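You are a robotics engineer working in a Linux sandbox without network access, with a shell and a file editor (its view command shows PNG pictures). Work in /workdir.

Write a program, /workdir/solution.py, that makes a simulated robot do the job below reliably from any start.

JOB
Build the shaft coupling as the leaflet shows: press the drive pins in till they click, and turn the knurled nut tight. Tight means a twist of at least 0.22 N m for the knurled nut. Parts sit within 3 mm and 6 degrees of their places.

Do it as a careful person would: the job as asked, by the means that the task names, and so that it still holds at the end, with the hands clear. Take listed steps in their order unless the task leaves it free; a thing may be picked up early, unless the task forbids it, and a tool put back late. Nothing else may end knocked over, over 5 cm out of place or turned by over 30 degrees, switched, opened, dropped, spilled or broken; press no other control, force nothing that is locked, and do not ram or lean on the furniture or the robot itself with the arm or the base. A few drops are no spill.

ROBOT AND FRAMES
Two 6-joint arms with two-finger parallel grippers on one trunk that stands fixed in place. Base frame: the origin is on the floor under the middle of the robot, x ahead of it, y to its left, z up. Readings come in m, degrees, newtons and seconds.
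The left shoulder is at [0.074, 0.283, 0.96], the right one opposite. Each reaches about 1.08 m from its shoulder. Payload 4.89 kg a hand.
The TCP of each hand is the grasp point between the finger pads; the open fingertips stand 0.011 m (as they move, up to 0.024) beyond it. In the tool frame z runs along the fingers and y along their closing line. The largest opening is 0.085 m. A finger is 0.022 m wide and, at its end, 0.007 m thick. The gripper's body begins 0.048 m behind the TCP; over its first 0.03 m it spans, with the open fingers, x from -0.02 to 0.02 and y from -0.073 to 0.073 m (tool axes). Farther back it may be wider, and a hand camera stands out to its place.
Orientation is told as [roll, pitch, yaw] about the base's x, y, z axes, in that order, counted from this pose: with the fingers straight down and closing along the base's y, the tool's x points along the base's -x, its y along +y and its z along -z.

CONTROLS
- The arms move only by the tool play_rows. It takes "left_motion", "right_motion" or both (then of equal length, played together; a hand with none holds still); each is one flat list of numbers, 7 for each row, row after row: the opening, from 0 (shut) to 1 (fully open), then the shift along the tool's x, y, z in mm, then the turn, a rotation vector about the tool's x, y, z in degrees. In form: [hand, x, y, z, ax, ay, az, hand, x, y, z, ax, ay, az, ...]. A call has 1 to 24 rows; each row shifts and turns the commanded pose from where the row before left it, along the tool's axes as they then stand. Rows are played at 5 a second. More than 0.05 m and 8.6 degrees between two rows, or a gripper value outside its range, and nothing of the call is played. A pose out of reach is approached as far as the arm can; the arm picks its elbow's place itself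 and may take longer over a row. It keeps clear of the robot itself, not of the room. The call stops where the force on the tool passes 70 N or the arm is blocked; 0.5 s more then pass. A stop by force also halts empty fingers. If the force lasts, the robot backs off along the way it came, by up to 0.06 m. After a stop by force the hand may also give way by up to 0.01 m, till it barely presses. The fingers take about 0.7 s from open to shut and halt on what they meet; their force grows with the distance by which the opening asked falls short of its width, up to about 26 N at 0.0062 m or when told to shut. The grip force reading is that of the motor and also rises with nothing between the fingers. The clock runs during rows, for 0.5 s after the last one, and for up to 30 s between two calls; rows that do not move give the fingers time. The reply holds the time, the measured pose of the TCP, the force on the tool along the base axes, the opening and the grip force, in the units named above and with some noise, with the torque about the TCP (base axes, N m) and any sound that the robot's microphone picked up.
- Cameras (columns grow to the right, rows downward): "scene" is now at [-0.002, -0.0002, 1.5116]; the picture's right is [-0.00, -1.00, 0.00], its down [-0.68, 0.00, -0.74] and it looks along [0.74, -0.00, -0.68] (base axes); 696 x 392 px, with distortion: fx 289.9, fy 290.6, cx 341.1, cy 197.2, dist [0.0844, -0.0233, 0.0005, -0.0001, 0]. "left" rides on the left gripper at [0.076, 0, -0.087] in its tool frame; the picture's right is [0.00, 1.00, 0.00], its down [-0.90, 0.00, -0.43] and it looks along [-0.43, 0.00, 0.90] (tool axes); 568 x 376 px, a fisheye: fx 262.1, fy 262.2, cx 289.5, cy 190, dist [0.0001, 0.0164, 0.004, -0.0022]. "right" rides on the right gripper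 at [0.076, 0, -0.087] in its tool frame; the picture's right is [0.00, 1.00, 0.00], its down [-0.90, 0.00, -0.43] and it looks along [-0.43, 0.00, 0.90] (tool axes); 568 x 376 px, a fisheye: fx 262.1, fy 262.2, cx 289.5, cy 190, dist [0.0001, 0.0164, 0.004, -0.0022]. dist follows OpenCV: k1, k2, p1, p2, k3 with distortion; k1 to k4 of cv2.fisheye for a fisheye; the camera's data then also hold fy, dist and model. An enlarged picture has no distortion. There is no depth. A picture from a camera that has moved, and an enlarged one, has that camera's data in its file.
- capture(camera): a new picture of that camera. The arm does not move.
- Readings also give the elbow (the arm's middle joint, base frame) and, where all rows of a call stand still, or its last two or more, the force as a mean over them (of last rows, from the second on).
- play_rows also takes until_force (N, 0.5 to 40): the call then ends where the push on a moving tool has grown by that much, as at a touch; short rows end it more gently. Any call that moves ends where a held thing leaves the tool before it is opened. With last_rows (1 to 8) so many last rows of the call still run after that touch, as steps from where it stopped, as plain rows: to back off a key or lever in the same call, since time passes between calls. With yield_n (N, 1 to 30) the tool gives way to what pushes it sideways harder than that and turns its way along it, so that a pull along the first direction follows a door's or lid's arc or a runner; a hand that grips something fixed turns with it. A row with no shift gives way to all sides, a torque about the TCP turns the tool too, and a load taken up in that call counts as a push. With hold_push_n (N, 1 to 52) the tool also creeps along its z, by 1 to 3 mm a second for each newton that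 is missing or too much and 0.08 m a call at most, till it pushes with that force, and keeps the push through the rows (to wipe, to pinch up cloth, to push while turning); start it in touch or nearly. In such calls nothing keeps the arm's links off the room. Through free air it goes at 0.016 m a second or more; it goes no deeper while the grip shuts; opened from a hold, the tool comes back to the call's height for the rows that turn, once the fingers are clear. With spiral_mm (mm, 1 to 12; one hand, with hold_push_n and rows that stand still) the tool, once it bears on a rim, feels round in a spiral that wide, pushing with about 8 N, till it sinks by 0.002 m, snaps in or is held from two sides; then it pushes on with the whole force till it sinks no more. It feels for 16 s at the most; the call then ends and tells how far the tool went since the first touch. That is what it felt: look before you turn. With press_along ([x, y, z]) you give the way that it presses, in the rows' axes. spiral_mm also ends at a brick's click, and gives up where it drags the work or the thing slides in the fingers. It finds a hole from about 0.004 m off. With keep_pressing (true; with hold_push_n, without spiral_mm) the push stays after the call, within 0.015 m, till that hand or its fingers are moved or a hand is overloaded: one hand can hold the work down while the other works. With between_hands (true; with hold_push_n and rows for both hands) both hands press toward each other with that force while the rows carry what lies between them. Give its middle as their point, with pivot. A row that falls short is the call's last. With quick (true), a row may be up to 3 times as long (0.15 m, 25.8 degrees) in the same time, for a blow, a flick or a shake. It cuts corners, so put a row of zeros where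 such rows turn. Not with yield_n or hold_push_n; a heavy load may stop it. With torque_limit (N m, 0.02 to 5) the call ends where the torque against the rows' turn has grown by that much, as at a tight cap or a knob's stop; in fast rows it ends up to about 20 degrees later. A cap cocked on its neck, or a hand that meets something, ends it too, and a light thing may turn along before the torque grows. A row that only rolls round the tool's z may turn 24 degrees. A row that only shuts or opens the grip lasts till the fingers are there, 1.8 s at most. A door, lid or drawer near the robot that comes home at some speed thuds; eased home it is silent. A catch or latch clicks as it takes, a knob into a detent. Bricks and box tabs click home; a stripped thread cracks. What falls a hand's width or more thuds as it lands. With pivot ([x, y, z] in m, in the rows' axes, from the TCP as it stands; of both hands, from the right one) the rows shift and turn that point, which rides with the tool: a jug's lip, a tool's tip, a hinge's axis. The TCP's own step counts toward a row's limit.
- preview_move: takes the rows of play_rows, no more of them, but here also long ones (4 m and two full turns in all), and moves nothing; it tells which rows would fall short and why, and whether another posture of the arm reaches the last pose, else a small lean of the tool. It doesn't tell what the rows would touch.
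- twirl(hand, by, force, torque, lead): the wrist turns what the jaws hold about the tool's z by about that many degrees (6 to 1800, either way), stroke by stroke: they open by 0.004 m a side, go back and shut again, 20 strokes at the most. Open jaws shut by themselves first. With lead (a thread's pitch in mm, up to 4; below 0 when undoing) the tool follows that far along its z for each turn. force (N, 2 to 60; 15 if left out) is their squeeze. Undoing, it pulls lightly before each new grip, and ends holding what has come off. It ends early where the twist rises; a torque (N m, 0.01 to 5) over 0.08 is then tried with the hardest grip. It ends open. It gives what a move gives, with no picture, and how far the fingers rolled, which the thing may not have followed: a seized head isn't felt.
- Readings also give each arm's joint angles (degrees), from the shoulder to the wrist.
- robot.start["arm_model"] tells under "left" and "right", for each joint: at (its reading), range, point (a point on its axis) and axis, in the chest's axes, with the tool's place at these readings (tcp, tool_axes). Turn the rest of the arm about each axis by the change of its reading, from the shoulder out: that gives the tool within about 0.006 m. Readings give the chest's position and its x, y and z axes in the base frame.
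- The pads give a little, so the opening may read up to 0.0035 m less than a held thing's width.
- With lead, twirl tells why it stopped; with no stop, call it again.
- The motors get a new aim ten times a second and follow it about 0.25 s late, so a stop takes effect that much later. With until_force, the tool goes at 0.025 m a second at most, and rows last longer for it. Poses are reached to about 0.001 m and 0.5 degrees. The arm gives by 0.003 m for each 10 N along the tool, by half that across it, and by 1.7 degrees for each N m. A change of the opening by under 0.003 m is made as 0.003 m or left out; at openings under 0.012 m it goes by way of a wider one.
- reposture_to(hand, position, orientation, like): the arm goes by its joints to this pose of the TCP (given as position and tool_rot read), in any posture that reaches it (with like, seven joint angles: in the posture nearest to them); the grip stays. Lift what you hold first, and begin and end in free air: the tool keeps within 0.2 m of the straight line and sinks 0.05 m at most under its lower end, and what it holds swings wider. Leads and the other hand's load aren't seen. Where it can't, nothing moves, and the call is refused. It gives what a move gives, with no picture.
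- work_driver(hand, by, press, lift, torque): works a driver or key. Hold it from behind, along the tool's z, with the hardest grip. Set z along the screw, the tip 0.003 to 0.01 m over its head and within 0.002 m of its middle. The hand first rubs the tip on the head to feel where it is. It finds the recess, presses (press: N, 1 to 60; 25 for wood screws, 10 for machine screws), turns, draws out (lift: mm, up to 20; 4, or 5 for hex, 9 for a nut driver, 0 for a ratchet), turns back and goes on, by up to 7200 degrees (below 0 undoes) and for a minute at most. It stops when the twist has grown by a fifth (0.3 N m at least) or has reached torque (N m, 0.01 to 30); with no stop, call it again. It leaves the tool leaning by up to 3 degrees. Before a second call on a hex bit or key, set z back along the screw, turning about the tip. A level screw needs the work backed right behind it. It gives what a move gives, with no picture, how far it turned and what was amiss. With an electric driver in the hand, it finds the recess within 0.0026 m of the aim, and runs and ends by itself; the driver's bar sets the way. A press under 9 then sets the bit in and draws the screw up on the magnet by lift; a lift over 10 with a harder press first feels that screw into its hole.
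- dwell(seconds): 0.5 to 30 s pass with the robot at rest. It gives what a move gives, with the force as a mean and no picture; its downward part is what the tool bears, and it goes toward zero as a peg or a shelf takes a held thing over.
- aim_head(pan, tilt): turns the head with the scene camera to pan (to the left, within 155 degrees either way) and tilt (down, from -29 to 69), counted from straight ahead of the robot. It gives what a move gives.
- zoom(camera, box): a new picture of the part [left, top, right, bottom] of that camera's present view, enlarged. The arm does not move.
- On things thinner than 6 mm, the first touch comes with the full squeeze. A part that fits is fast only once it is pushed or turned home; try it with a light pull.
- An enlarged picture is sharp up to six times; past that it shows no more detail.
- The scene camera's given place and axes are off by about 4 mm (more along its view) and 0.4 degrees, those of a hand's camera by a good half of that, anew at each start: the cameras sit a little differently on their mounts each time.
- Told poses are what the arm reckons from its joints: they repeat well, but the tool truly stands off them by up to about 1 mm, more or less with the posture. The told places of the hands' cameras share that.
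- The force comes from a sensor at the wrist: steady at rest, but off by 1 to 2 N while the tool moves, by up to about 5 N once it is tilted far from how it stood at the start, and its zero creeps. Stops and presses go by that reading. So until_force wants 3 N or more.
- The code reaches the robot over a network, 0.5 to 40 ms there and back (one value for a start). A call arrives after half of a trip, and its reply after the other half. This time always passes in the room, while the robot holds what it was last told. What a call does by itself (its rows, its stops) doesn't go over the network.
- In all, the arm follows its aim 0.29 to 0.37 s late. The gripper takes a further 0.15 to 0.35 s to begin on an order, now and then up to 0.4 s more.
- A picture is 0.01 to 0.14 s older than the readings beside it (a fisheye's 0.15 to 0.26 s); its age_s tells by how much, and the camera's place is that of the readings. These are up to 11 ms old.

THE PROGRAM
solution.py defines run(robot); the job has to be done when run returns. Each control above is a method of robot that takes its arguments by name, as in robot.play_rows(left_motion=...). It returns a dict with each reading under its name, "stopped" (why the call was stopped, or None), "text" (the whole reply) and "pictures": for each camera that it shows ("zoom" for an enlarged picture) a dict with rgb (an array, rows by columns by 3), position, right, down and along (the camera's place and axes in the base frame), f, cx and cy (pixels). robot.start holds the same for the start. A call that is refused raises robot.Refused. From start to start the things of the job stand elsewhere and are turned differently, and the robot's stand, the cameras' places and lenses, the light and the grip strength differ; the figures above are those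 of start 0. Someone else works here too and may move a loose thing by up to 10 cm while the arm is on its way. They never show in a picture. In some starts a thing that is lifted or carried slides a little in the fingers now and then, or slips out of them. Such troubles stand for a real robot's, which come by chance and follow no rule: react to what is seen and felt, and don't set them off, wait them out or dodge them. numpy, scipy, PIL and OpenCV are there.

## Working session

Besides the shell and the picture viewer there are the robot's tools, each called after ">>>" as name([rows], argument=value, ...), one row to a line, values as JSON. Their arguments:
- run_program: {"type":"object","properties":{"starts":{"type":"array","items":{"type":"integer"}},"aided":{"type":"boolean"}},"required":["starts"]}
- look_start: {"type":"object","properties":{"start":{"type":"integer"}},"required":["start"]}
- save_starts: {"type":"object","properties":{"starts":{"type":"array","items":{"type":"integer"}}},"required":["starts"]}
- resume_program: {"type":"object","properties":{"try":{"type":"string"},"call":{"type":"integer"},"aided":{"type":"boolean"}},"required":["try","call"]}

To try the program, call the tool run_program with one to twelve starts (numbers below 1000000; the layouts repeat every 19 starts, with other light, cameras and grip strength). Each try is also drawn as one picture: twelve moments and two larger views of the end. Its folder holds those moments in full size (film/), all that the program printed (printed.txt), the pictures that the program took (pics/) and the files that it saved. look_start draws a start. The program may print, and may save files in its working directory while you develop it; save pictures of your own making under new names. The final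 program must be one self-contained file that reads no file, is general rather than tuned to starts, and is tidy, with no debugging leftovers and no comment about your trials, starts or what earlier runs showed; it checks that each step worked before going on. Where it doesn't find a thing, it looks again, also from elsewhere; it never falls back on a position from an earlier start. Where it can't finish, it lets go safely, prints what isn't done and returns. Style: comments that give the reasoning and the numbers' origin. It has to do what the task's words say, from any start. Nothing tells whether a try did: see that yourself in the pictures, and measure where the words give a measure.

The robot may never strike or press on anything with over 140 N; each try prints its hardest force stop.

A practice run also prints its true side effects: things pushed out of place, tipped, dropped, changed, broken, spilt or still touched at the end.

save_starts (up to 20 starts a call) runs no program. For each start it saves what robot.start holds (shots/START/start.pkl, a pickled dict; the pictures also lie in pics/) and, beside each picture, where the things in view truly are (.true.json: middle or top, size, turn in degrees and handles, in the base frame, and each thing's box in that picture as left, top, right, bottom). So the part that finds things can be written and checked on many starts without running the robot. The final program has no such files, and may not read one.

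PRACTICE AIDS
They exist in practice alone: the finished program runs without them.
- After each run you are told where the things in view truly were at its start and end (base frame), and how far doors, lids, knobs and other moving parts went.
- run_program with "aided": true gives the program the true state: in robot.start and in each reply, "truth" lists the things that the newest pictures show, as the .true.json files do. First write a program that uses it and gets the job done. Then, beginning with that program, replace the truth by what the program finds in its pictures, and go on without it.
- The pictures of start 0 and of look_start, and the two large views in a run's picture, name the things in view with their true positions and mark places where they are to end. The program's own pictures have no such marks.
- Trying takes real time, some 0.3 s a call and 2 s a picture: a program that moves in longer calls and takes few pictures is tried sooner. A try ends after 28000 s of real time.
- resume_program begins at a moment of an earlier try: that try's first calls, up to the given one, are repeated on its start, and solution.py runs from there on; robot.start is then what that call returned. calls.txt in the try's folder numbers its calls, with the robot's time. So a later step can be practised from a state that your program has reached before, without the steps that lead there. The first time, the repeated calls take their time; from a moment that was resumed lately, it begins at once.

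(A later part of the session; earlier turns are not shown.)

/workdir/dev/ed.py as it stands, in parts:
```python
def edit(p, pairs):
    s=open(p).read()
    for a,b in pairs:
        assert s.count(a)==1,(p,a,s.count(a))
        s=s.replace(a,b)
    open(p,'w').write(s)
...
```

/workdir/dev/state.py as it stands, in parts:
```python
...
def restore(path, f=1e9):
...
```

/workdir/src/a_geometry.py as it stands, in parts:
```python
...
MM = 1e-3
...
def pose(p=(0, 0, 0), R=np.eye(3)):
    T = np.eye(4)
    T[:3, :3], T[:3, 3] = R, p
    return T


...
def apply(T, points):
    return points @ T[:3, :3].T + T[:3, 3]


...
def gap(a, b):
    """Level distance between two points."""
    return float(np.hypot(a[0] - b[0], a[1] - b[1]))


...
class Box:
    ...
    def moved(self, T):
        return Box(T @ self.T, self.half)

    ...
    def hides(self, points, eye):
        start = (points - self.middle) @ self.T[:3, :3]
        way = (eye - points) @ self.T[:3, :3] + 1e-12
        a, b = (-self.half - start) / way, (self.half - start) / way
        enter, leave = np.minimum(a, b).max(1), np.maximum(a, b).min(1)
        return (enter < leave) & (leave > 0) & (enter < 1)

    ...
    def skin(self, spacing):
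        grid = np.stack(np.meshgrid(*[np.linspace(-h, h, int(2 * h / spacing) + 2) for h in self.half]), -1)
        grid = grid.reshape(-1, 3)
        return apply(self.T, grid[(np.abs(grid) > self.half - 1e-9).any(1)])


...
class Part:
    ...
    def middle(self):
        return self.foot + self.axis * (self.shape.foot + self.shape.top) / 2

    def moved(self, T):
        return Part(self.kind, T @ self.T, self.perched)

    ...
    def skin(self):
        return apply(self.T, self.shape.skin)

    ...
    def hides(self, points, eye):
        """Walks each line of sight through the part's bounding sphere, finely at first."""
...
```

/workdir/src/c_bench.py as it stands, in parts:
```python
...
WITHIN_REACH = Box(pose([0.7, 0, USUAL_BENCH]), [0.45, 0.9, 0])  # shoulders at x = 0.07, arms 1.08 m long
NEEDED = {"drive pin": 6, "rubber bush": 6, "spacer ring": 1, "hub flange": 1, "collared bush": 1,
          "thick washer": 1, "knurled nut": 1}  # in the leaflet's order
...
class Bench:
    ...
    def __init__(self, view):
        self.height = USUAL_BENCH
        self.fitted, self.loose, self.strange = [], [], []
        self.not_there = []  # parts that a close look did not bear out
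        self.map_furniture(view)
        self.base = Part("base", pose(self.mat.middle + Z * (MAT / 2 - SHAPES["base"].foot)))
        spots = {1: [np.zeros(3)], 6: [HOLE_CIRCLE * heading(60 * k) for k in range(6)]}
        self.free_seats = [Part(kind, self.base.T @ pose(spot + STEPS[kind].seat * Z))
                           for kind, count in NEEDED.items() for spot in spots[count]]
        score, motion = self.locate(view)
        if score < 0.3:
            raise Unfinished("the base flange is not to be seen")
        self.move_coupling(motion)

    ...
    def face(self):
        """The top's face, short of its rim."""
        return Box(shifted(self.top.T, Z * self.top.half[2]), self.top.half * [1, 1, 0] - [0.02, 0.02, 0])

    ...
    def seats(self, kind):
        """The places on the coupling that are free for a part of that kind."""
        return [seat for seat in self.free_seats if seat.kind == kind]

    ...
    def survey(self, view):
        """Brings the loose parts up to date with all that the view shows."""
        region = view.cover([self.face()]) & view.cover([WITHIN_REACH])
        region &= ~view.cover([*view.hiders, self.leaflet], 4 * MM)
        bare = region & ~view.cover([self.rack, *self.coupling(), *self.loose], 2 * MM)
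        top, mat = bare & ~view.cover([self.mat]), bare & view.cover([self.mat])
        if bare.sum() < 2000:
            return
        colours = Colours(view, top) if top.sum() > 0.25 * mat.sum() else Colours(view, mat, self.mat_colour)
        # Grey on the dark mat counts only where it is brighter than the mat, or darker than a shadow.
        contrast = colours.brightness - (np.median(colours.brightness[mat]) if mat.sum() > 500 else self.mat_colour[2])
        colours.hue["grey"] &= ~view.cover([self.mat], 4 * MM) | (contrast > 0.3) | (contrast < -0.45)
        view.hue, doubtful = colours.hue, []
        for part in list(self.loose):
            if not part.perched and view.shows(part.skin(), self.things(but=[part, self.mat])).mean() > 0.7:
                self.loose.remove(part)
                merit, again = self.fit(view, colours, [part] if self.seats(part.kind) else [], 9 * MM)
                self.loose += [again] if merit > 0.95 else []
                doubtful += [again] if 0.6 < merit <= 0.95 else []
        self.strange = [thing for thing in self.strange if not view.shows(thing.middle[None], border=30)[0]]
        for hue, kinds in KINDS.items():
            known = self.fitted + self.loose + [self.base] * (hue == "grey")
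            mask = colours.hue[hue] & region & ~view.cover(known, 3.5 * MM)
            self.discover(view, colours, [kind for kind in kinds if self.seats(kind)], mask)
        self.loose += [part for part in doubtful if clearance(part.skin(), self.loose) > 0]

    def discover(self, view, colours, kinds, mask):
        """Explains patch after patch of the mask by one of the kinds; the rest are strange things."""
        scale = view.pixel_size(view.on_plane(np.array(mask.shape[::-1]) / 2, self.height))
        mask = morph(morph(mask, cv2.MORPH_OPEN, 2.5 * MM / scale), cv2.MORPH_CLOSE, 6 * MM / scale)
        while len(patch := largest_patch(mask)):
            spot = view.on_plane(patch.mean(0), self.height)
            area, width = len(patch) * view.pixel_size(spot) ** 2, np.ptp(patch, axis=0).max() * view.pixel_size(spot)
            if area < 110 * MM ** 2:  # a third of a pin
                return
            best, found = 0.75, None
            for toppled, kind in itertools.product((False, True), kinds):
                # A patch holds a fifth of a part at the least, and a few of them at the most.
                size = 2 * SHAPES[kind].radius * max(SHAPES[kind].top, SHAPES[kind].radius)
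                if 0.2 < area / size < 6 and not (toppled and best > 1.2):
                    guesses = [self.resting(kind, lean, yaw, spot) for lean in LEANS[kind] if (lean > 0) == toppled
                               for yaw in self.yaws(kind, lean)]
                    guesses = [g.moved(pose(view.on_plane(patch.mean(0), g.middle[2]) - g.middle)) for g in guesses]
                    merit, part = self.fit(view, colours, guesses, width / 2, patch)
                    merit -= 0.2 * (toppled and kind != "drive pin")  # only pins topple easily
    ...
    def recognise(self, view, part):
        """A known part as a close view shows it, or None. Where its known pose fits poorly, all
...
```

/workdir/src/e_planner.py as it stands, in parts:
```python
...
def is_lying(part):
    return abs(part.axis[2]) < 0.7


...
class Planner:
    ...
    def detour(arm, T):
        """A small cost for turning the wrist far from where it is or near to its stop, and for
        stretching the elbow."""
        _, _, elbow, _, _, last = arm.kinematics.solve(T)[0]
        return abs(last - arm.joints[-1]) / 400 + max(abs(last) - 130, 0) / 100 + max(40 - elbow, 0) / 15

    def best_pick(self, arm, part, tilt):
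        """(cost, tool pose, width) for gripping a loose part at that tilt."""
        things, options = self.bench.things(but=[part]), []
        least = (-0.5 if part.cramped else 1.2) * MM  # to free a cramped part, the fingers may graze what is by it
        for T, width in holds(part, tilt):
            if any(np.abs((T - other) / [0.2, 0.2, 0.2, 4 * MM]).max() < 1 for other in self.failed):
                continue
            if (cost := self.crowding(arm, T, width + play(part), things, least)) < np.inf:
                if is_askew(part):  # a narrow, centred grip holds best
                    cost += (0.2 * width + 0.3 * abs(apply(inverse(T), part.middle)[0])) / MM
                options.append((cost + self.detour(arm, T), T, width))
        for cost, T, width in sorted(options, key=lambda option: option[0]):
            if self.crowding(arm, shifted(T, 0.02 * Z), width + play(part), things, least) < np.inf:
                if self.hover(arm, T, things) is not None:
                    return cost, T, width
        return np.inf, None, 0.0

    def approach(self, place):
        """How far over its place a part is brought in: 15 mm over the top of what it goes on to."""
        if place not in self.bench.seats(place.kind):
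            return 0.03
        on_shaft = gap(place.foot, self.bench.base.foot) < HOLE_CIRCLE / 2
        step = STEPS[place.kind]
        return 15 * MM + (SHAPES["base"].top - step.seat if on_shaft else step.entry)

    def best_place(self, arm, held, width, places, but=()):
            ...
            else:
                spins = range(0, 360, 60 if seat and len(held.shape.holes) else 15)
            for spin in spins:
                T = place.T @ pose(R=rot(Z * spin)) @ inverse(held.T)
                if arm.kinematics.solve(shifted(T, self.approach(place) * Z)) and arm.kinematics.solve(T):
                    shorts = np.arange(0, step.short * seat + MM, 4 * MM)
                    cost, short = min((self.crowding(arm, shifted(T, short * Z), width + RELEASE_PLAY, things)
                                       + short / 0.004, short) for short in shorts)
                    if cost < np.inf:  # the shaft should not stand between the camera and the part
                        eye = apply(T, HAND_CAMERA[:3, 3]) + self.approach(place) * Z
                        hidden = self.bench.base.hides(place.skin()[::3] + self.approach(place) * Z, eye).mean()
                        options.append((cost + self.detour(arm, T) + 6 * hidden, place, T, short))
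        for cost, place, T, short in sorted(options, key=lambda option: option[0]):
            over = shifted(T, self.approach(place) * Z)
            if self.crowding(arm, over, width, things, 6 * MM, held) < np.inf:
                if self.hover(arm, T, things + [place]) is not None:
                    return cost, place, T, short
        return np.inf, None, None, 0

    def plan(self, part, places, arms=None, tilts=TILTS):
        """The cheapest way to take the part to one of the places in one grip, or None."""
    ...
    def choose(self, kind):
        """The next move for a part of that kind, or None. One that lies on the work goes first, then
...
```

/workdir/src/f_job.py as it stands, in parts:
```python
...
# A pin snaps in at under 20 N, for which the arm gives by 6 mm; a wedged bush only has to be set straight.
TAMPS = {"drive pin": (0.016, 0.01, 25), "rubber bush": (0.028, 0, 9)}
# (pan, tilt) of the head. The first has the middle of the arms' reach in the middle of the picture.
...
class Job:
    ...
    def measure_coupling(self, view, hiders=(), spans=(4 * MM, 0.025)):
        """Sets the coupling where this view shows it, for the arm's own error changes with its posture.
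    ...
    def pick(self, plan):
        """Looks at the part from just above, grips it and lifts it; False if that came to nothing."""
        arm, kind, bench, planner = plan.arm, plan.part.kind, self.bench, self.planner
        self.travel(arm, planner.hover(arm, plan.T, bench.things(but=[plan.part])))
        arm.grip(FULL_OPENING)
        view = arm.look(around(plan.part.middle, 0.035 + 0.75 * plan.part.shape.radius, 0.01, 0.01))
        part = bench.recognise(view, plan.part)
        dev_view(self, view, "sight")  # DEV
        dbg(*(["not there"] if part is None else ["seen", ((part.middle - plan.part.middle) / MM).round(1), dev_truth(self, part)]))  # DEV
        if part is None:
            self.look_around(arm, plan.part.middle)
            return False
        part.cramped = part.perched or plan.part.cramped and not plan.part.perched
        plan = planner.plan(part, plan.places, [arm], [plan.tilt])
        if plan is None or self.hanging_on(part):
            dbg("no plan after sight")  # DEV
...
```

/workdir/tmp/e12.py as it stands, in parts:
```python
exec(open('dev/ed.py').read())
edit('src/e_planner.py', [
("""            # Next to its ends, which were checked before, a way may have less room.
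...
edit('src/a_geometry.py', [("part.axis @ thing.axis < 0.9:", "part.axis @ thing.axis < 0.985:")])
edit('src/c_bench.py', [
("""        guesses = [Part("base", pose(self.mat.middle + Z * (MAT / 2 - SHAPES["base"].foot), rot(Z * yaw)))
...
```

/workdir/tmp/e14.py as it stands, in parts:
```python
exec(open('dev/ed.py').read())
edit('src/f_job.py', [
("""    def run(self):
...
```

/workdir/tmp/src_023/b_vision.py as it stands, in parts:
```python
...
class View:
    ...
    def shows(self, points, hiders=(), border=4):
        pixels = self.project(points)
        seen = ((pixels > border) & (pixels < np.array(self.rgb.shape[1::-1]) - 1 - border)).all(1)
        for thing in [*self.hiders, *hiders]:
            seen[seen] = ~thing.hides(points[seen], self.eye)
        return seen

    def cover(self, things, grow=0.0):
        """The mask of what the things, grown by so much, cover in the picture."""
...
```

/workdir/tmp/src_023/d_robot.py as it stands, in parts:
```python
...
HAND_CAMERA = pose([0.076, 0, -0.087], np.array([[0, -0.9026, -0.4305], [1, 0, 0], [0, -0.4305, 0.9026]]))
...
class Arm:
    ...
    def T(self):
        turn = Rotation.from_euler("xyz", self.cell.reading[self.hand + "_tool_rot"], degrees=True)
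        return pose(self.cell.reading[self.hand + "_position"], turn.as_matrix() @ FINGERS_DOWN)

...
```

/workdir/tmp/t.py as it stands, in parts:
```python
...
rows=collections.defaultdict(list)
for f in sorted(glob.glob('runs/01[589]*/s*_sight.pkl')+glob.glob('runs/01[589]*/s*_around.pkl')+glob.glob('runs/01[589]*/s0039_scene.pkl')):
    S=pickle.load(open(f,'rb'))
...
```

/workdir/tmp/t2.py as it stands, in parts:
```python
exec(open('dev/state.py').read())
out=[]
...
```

View /workdir/tmp/m.png

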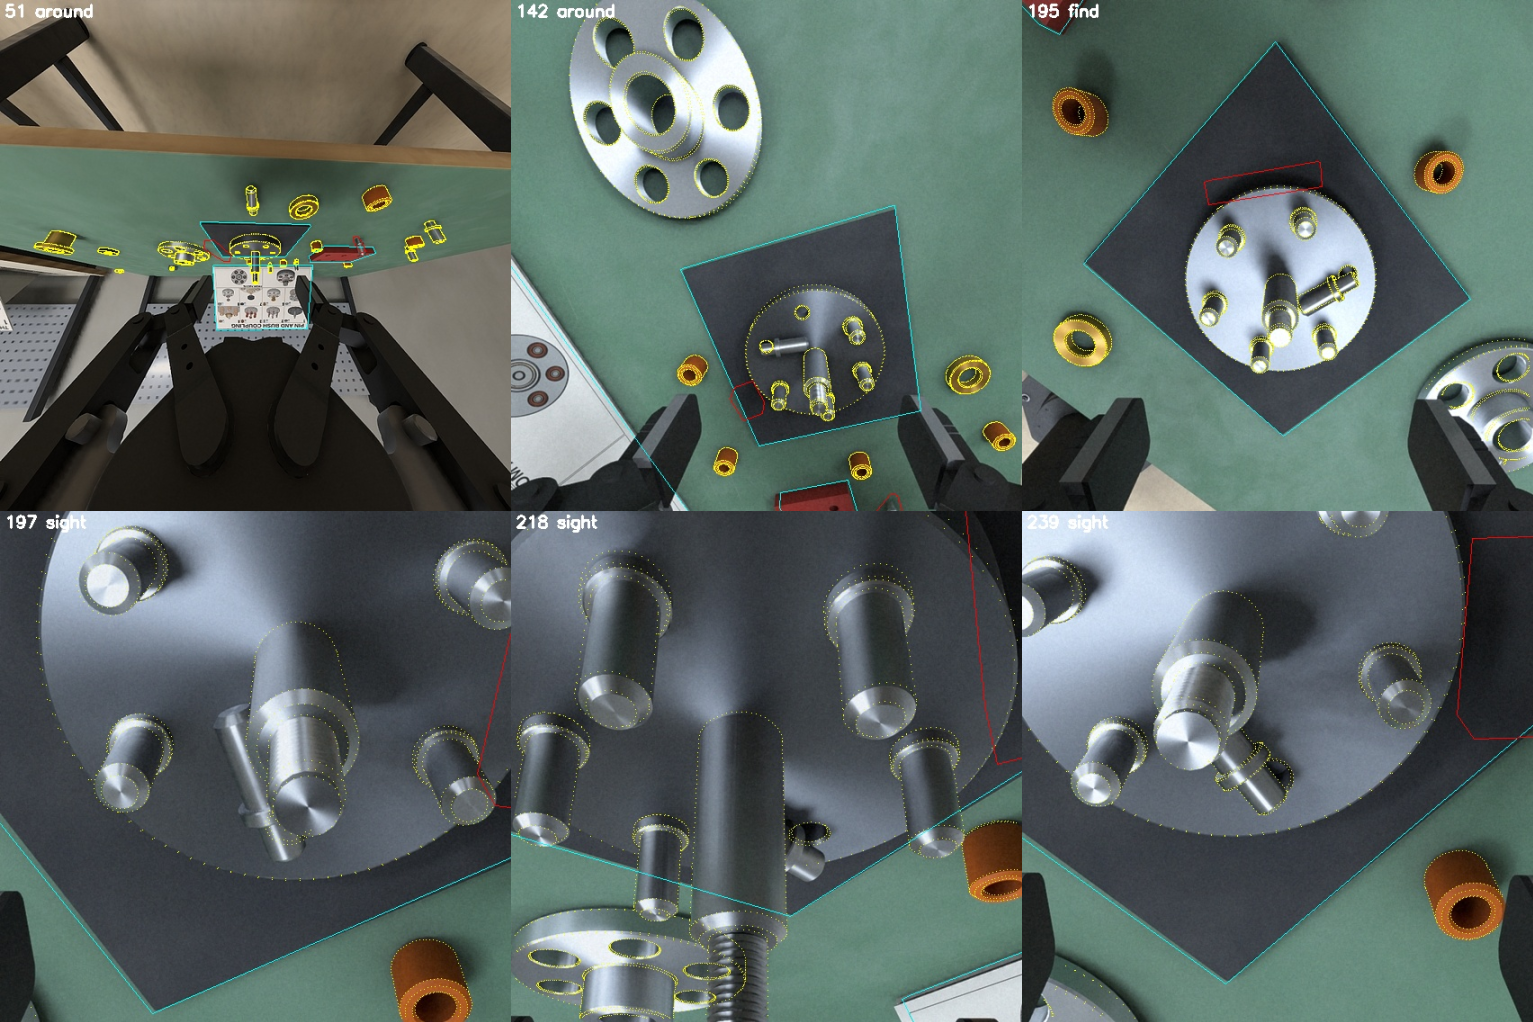

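```bash
cd /workdir; cp -r src tmp/src_025; cat > tmp/e15.py <<'EOF'
exec(open('dev/ed.py').read())
edit('src/c_bench.py', [
("""        region = view.cover([self.face()]) & view.cover([WITHIN_REACH])
        region &= ~view.cover([*view.hiders, self.leaflet], 4 * MM)
""", """        # Parts cannot be told apart at under 25 degrees from the bench, or at over 1.6 mm a pixel.
        farthest = min(2.1 * (view.eye[2] - self.height), 1.6 * MM * view.f)
        region = view.cover([self.face()]) & view.cover([WITHIN_REACH])
        region &= ~view.cover([*view.hiders, self.leaflet], 4 * MM)
"""),
("""        for part in list(self.loose):
            if not part.perched and view.shows(""", """        for part in [part for part in self.loose if gap(part.middle, view.eye) < farthest]:
            if not part.perched and view.shows("""),
("""            self.discover(view, colours, [kind for kind in kinds if self.seats(kind)], mask)
""", """            self.discover(view, colours, [kind for kind in kinds if self.seats(kind)], mask, farthest)
"""),
("def discover(self, view, colours, kinds, mask):", "def discover(self, view, colours, kinds, mask, farthest):"),
("""            best, found = 0.75, None
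            for toppled""", """            if gap(spot, view.eye) > farthest:
                mask[patch[:, 1], patch[:, 0]] = False
                continue
            best, found = 0.75, None
            for toppled"""),
("if score < 0.3:\n", "if score < 0.25:\n"),
])
edit('src/e_planner.py', [
("""                options.append((cost + self.detour(arm, T), T, width))
""", """                options.append((cost + self.detour(arm, T) + self.blindness(part, T, 0.05 * Z), T, width))
"""),
("""                    if cost < np.inf:  # the shaft should not stand between the camera and the part
                        eye = apply(T, HAND_CAMERA[:3, 3]) + self.approach(place) * Z
                        hidden = self.bench.base.hides(place.skin()[::3] + self.approach(place) * Z, eye).mean()
                        options.append((cost + self.detour(arm, T) + 6 * hidden, place, T, short))
""", """                    if cost < np.inf:
                        up = self.approach(place) * Z
                        cost += self.detour(arm, T) + self.blindness(place.moved(pose(up)), T, up)
                        options.append((cost, place, T, short))
"""),
("""    def best_pick(self""", """    def blindness(self, part, T, up):
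        \"\"\"A cost for having the shaft between the part and the camera, with the tool so far over T.\"\"\"
        return 8 * self.bench.base.hides(part.skin()[::3], apply(T, HAND_CAMERA[:3, 3]) + up).mean()

    def best_pick(self"""),
])
edit('src/f_job.py', [
("""        part = bench.recognise(view, plan.part)
""", """        if gap(plan.part.middle, bench.base.foot) < bench.base.shape.radius:
            self.measure_coupling(view, [plan.part], [4 * MM])
        part = bench.recognise(view, plan.part)
"""),
])
EOF
python3 tmp/e15.py; cat > tmp/t3.py <<'EOF'
exec(open('dev/state.py').read())
def dbg(*a): print('   ',*a)
d='runs/025_start316/'
j0,_=restore(d+'s0195_find.pkl'); pin=[p for p in j0.bench.loose if p.perched][0]
job,v=restore(d+'s0197_sight.pkl'); b=job.bench; b.loose.append(pin)
job.measure_coupling(v,[pin],[4*MM]); p=b.recognise(v,pin); print(p and (p.middle,p.axis))
j0.bench.loose[[p.perched for p in j0.bench.loose].index(True)].cramped=True
pl=j0.planner.choose('drive pin'); print(pl.arm.hand,pl.tilt,pl.cost,apply(pl.T,HAND_CAMERA[:3,3]),j0.planner.blindness(pl.part,pl.T,.05*Z))
for a,c in (('s0042_sight','s0051_around'),('s0131_sight','s0142_around')):
    f=glob.glob(d+a[:4]+'*_sight.pkl')[-1]; j0,_=restore(f); job,v=restore(d+c+'.pkl'); job.bench.loose=j0.bench.loose; print([sum(p.kind==k for p in job.bench.loose) for k in NEEDED],v.f,v.eye)
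    job.bench.survey(v); print([sum(p.kind==k for p in job.bench.loose) for k in NEEDED],[(p.kind,p.middle.round(3)) for p in job.bench.loose if is_lying(p)],[s.middle.round(2) for s in job.bench.strange])
EOF
python3 tmp/t3.py
```

```text
    coupling 0.60 [ 0.16  0.26 -0.21] [ 0.    0.   -0.08]
None
left 0 6.585065838481677 [0.91976051 0.04635712 0.87727258] 0.0
[6, 6, 1, 1, 1, 1, 1] 132.4 [0.55415543 0.08775076 0.8668335 ]
[6, 6, 1, 1, 1, 1, 1] [('drive pin', array([0.685, 0.092, 0.747]))] []
[3, 6, 1, 1, 1, 1, 0] 330.6 [ 0.80982795 -0.01815757  0.99841956]
[3, 6, 1, 1, 1, 1, 0] [('drive pin', array([ 1.072, -0.249,  0.747])), ('drive pin', array([ 1.131, -0.521,  0.747]))] [array([0.91, 0.14, 0.75])]
```

```bash
cd /workdir && cat final.sh build.sh && wc -l src/*.py && ./final.sh && awk 'length>120 {print FILENAME": "FNR": "$0}' src/*.py
```

```text
#!/bin/bash
# builds the final solution.py: the sources without the lines that serve development
cd /workdir; cat src/[a-z]_*.py | grep -v '# DEV$' > solution.py; python3 -m py_compile solution.py
#!/bin/bash
# usage: build.sh extra.py ...   (concatenates the sources and any extra files into solution.py)
cd /workdir; cat src/[a-z]_*.py "$@" > solution.py; python3 -m py_compile solution.py
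   407 src/a_geometry.py
   223 src/b_vision.py
   350 src/c_bench.py
   138 src/d_robot.py
   284 src/e_planner.py
   660 src/f_job.py
  2062 total
src/a_geometry.py: 158:             faces = [(-1, 0) if profile is not self.holes else (0, way), *(way * np.c_[-steps[:, 1], steps[:, 0]]), (1, 0)]
src/c_bench.py: 222:             if box.half.min() > 4 * MM and box.radius < 0.1 and gap(box.middle, self.base.foot) > self.base.shape.radius:
src/c_bench.py: 262:             if DEBUG: print("   ", part.kind, part.middle.round(3), part.axis.round(2), "edges %.2f fill %.2f share %.2f" % (edges, fill, share))  # DEV
src/c_bench.py: 345:         if DEBUG and found: print("   hunt", found.kind, "%.2f" % best, found.middle.round(3), found.axis.round(2))  # DEV
src/c_bench.py: 349:             self.loose.append(Part(found.kind, found.T if len(found.shape.holes) else pose(found.foot, R), perched=True))
src/e_planner.py: 93:         for points, need in ((solved[1], 0.08), (apply(T, fine), least), (apply(T, coarse), max(least, min(least + 4 * MM, 7 * MM)))):
src/e_planner.py: 229:         grid = np.array([(x, y, bench.height) for x in np.arange(0.55, 0.9, 0.015) for y in np.arange(-0.5, 0.5, 0.015)])
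src/e_planner.py: 234:         worth = np.minimum(room, 0.06) - 0.05 * np.linalg.norm(grid - part.middle, axis=1) - 0.1 * np.maximum(reach - 0.75, 0)
src/f_job.py: 228:             dbg("coupling", "%.2f" % score, ((apply(shift, parts[0].foot) - parts[0].foot) / MM).round(2), rotvec(shift[:3, :3]).round(2))  # DEV
src/f_job.py: 268:         dbg("held", "%.2f" % best, ((found.middle - part.middle) @ T[:3, :3] / MM).round(1), (rotvec(found.T[:3, :3] @ part.T[:3, :3].T) @ T[:3, :3]).round(1))  # DEV
src/f_job.py: 285:         dbg("stock %.2f %.2f" % (score, view.score([part.moved(in_place) for part in bench.coupling()])), (apply(motion, bench.base.foot) - bench.base.foot).round(4), rotvec(motion[:3, :3]).round(1))  # DEV
src/f_job.py: 352:         dbg("==", kind, plan.arm.hand, "tilt", plan.tilt, "cost %.1f" % plan.cost, plan.part.middle.round(3), "" if plan.places[0] in self.bench.free_seats else "SPOT %s" % plan.places[0].foot.round(3))  # DEV
src/f_job.py: 387:         dbg(*(["not there"] if part is None else ["seen", ((part.middle - plan.part.middle) / MM).round(1), dev_truth(self, part)]))  # DEV
src/f_job.py: 413:         dbg("gripped", arm.opening, self.reading[arm.hand + "_gripper_force"], ((arm.T[:3, 3] - plan.T[:3, 3]) / MM).round(1), arm.force)  # DEV
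src/f_job.py: 427:             above = shifted(arm.T, Z * (bench.base.foot[2] + bench.base.shape.top + 0.015 - arm.held.moved(arm.T).lowest()))
src/f_job.py: 552:             dbg("lowered", bool(stopped), "left %.1f" % (left() / MM), "short", short, "miss", ((arm.T[:2, 3] - T[:2, 3]) / MM).round(1), arm.force, self.heard)  # DEV
```

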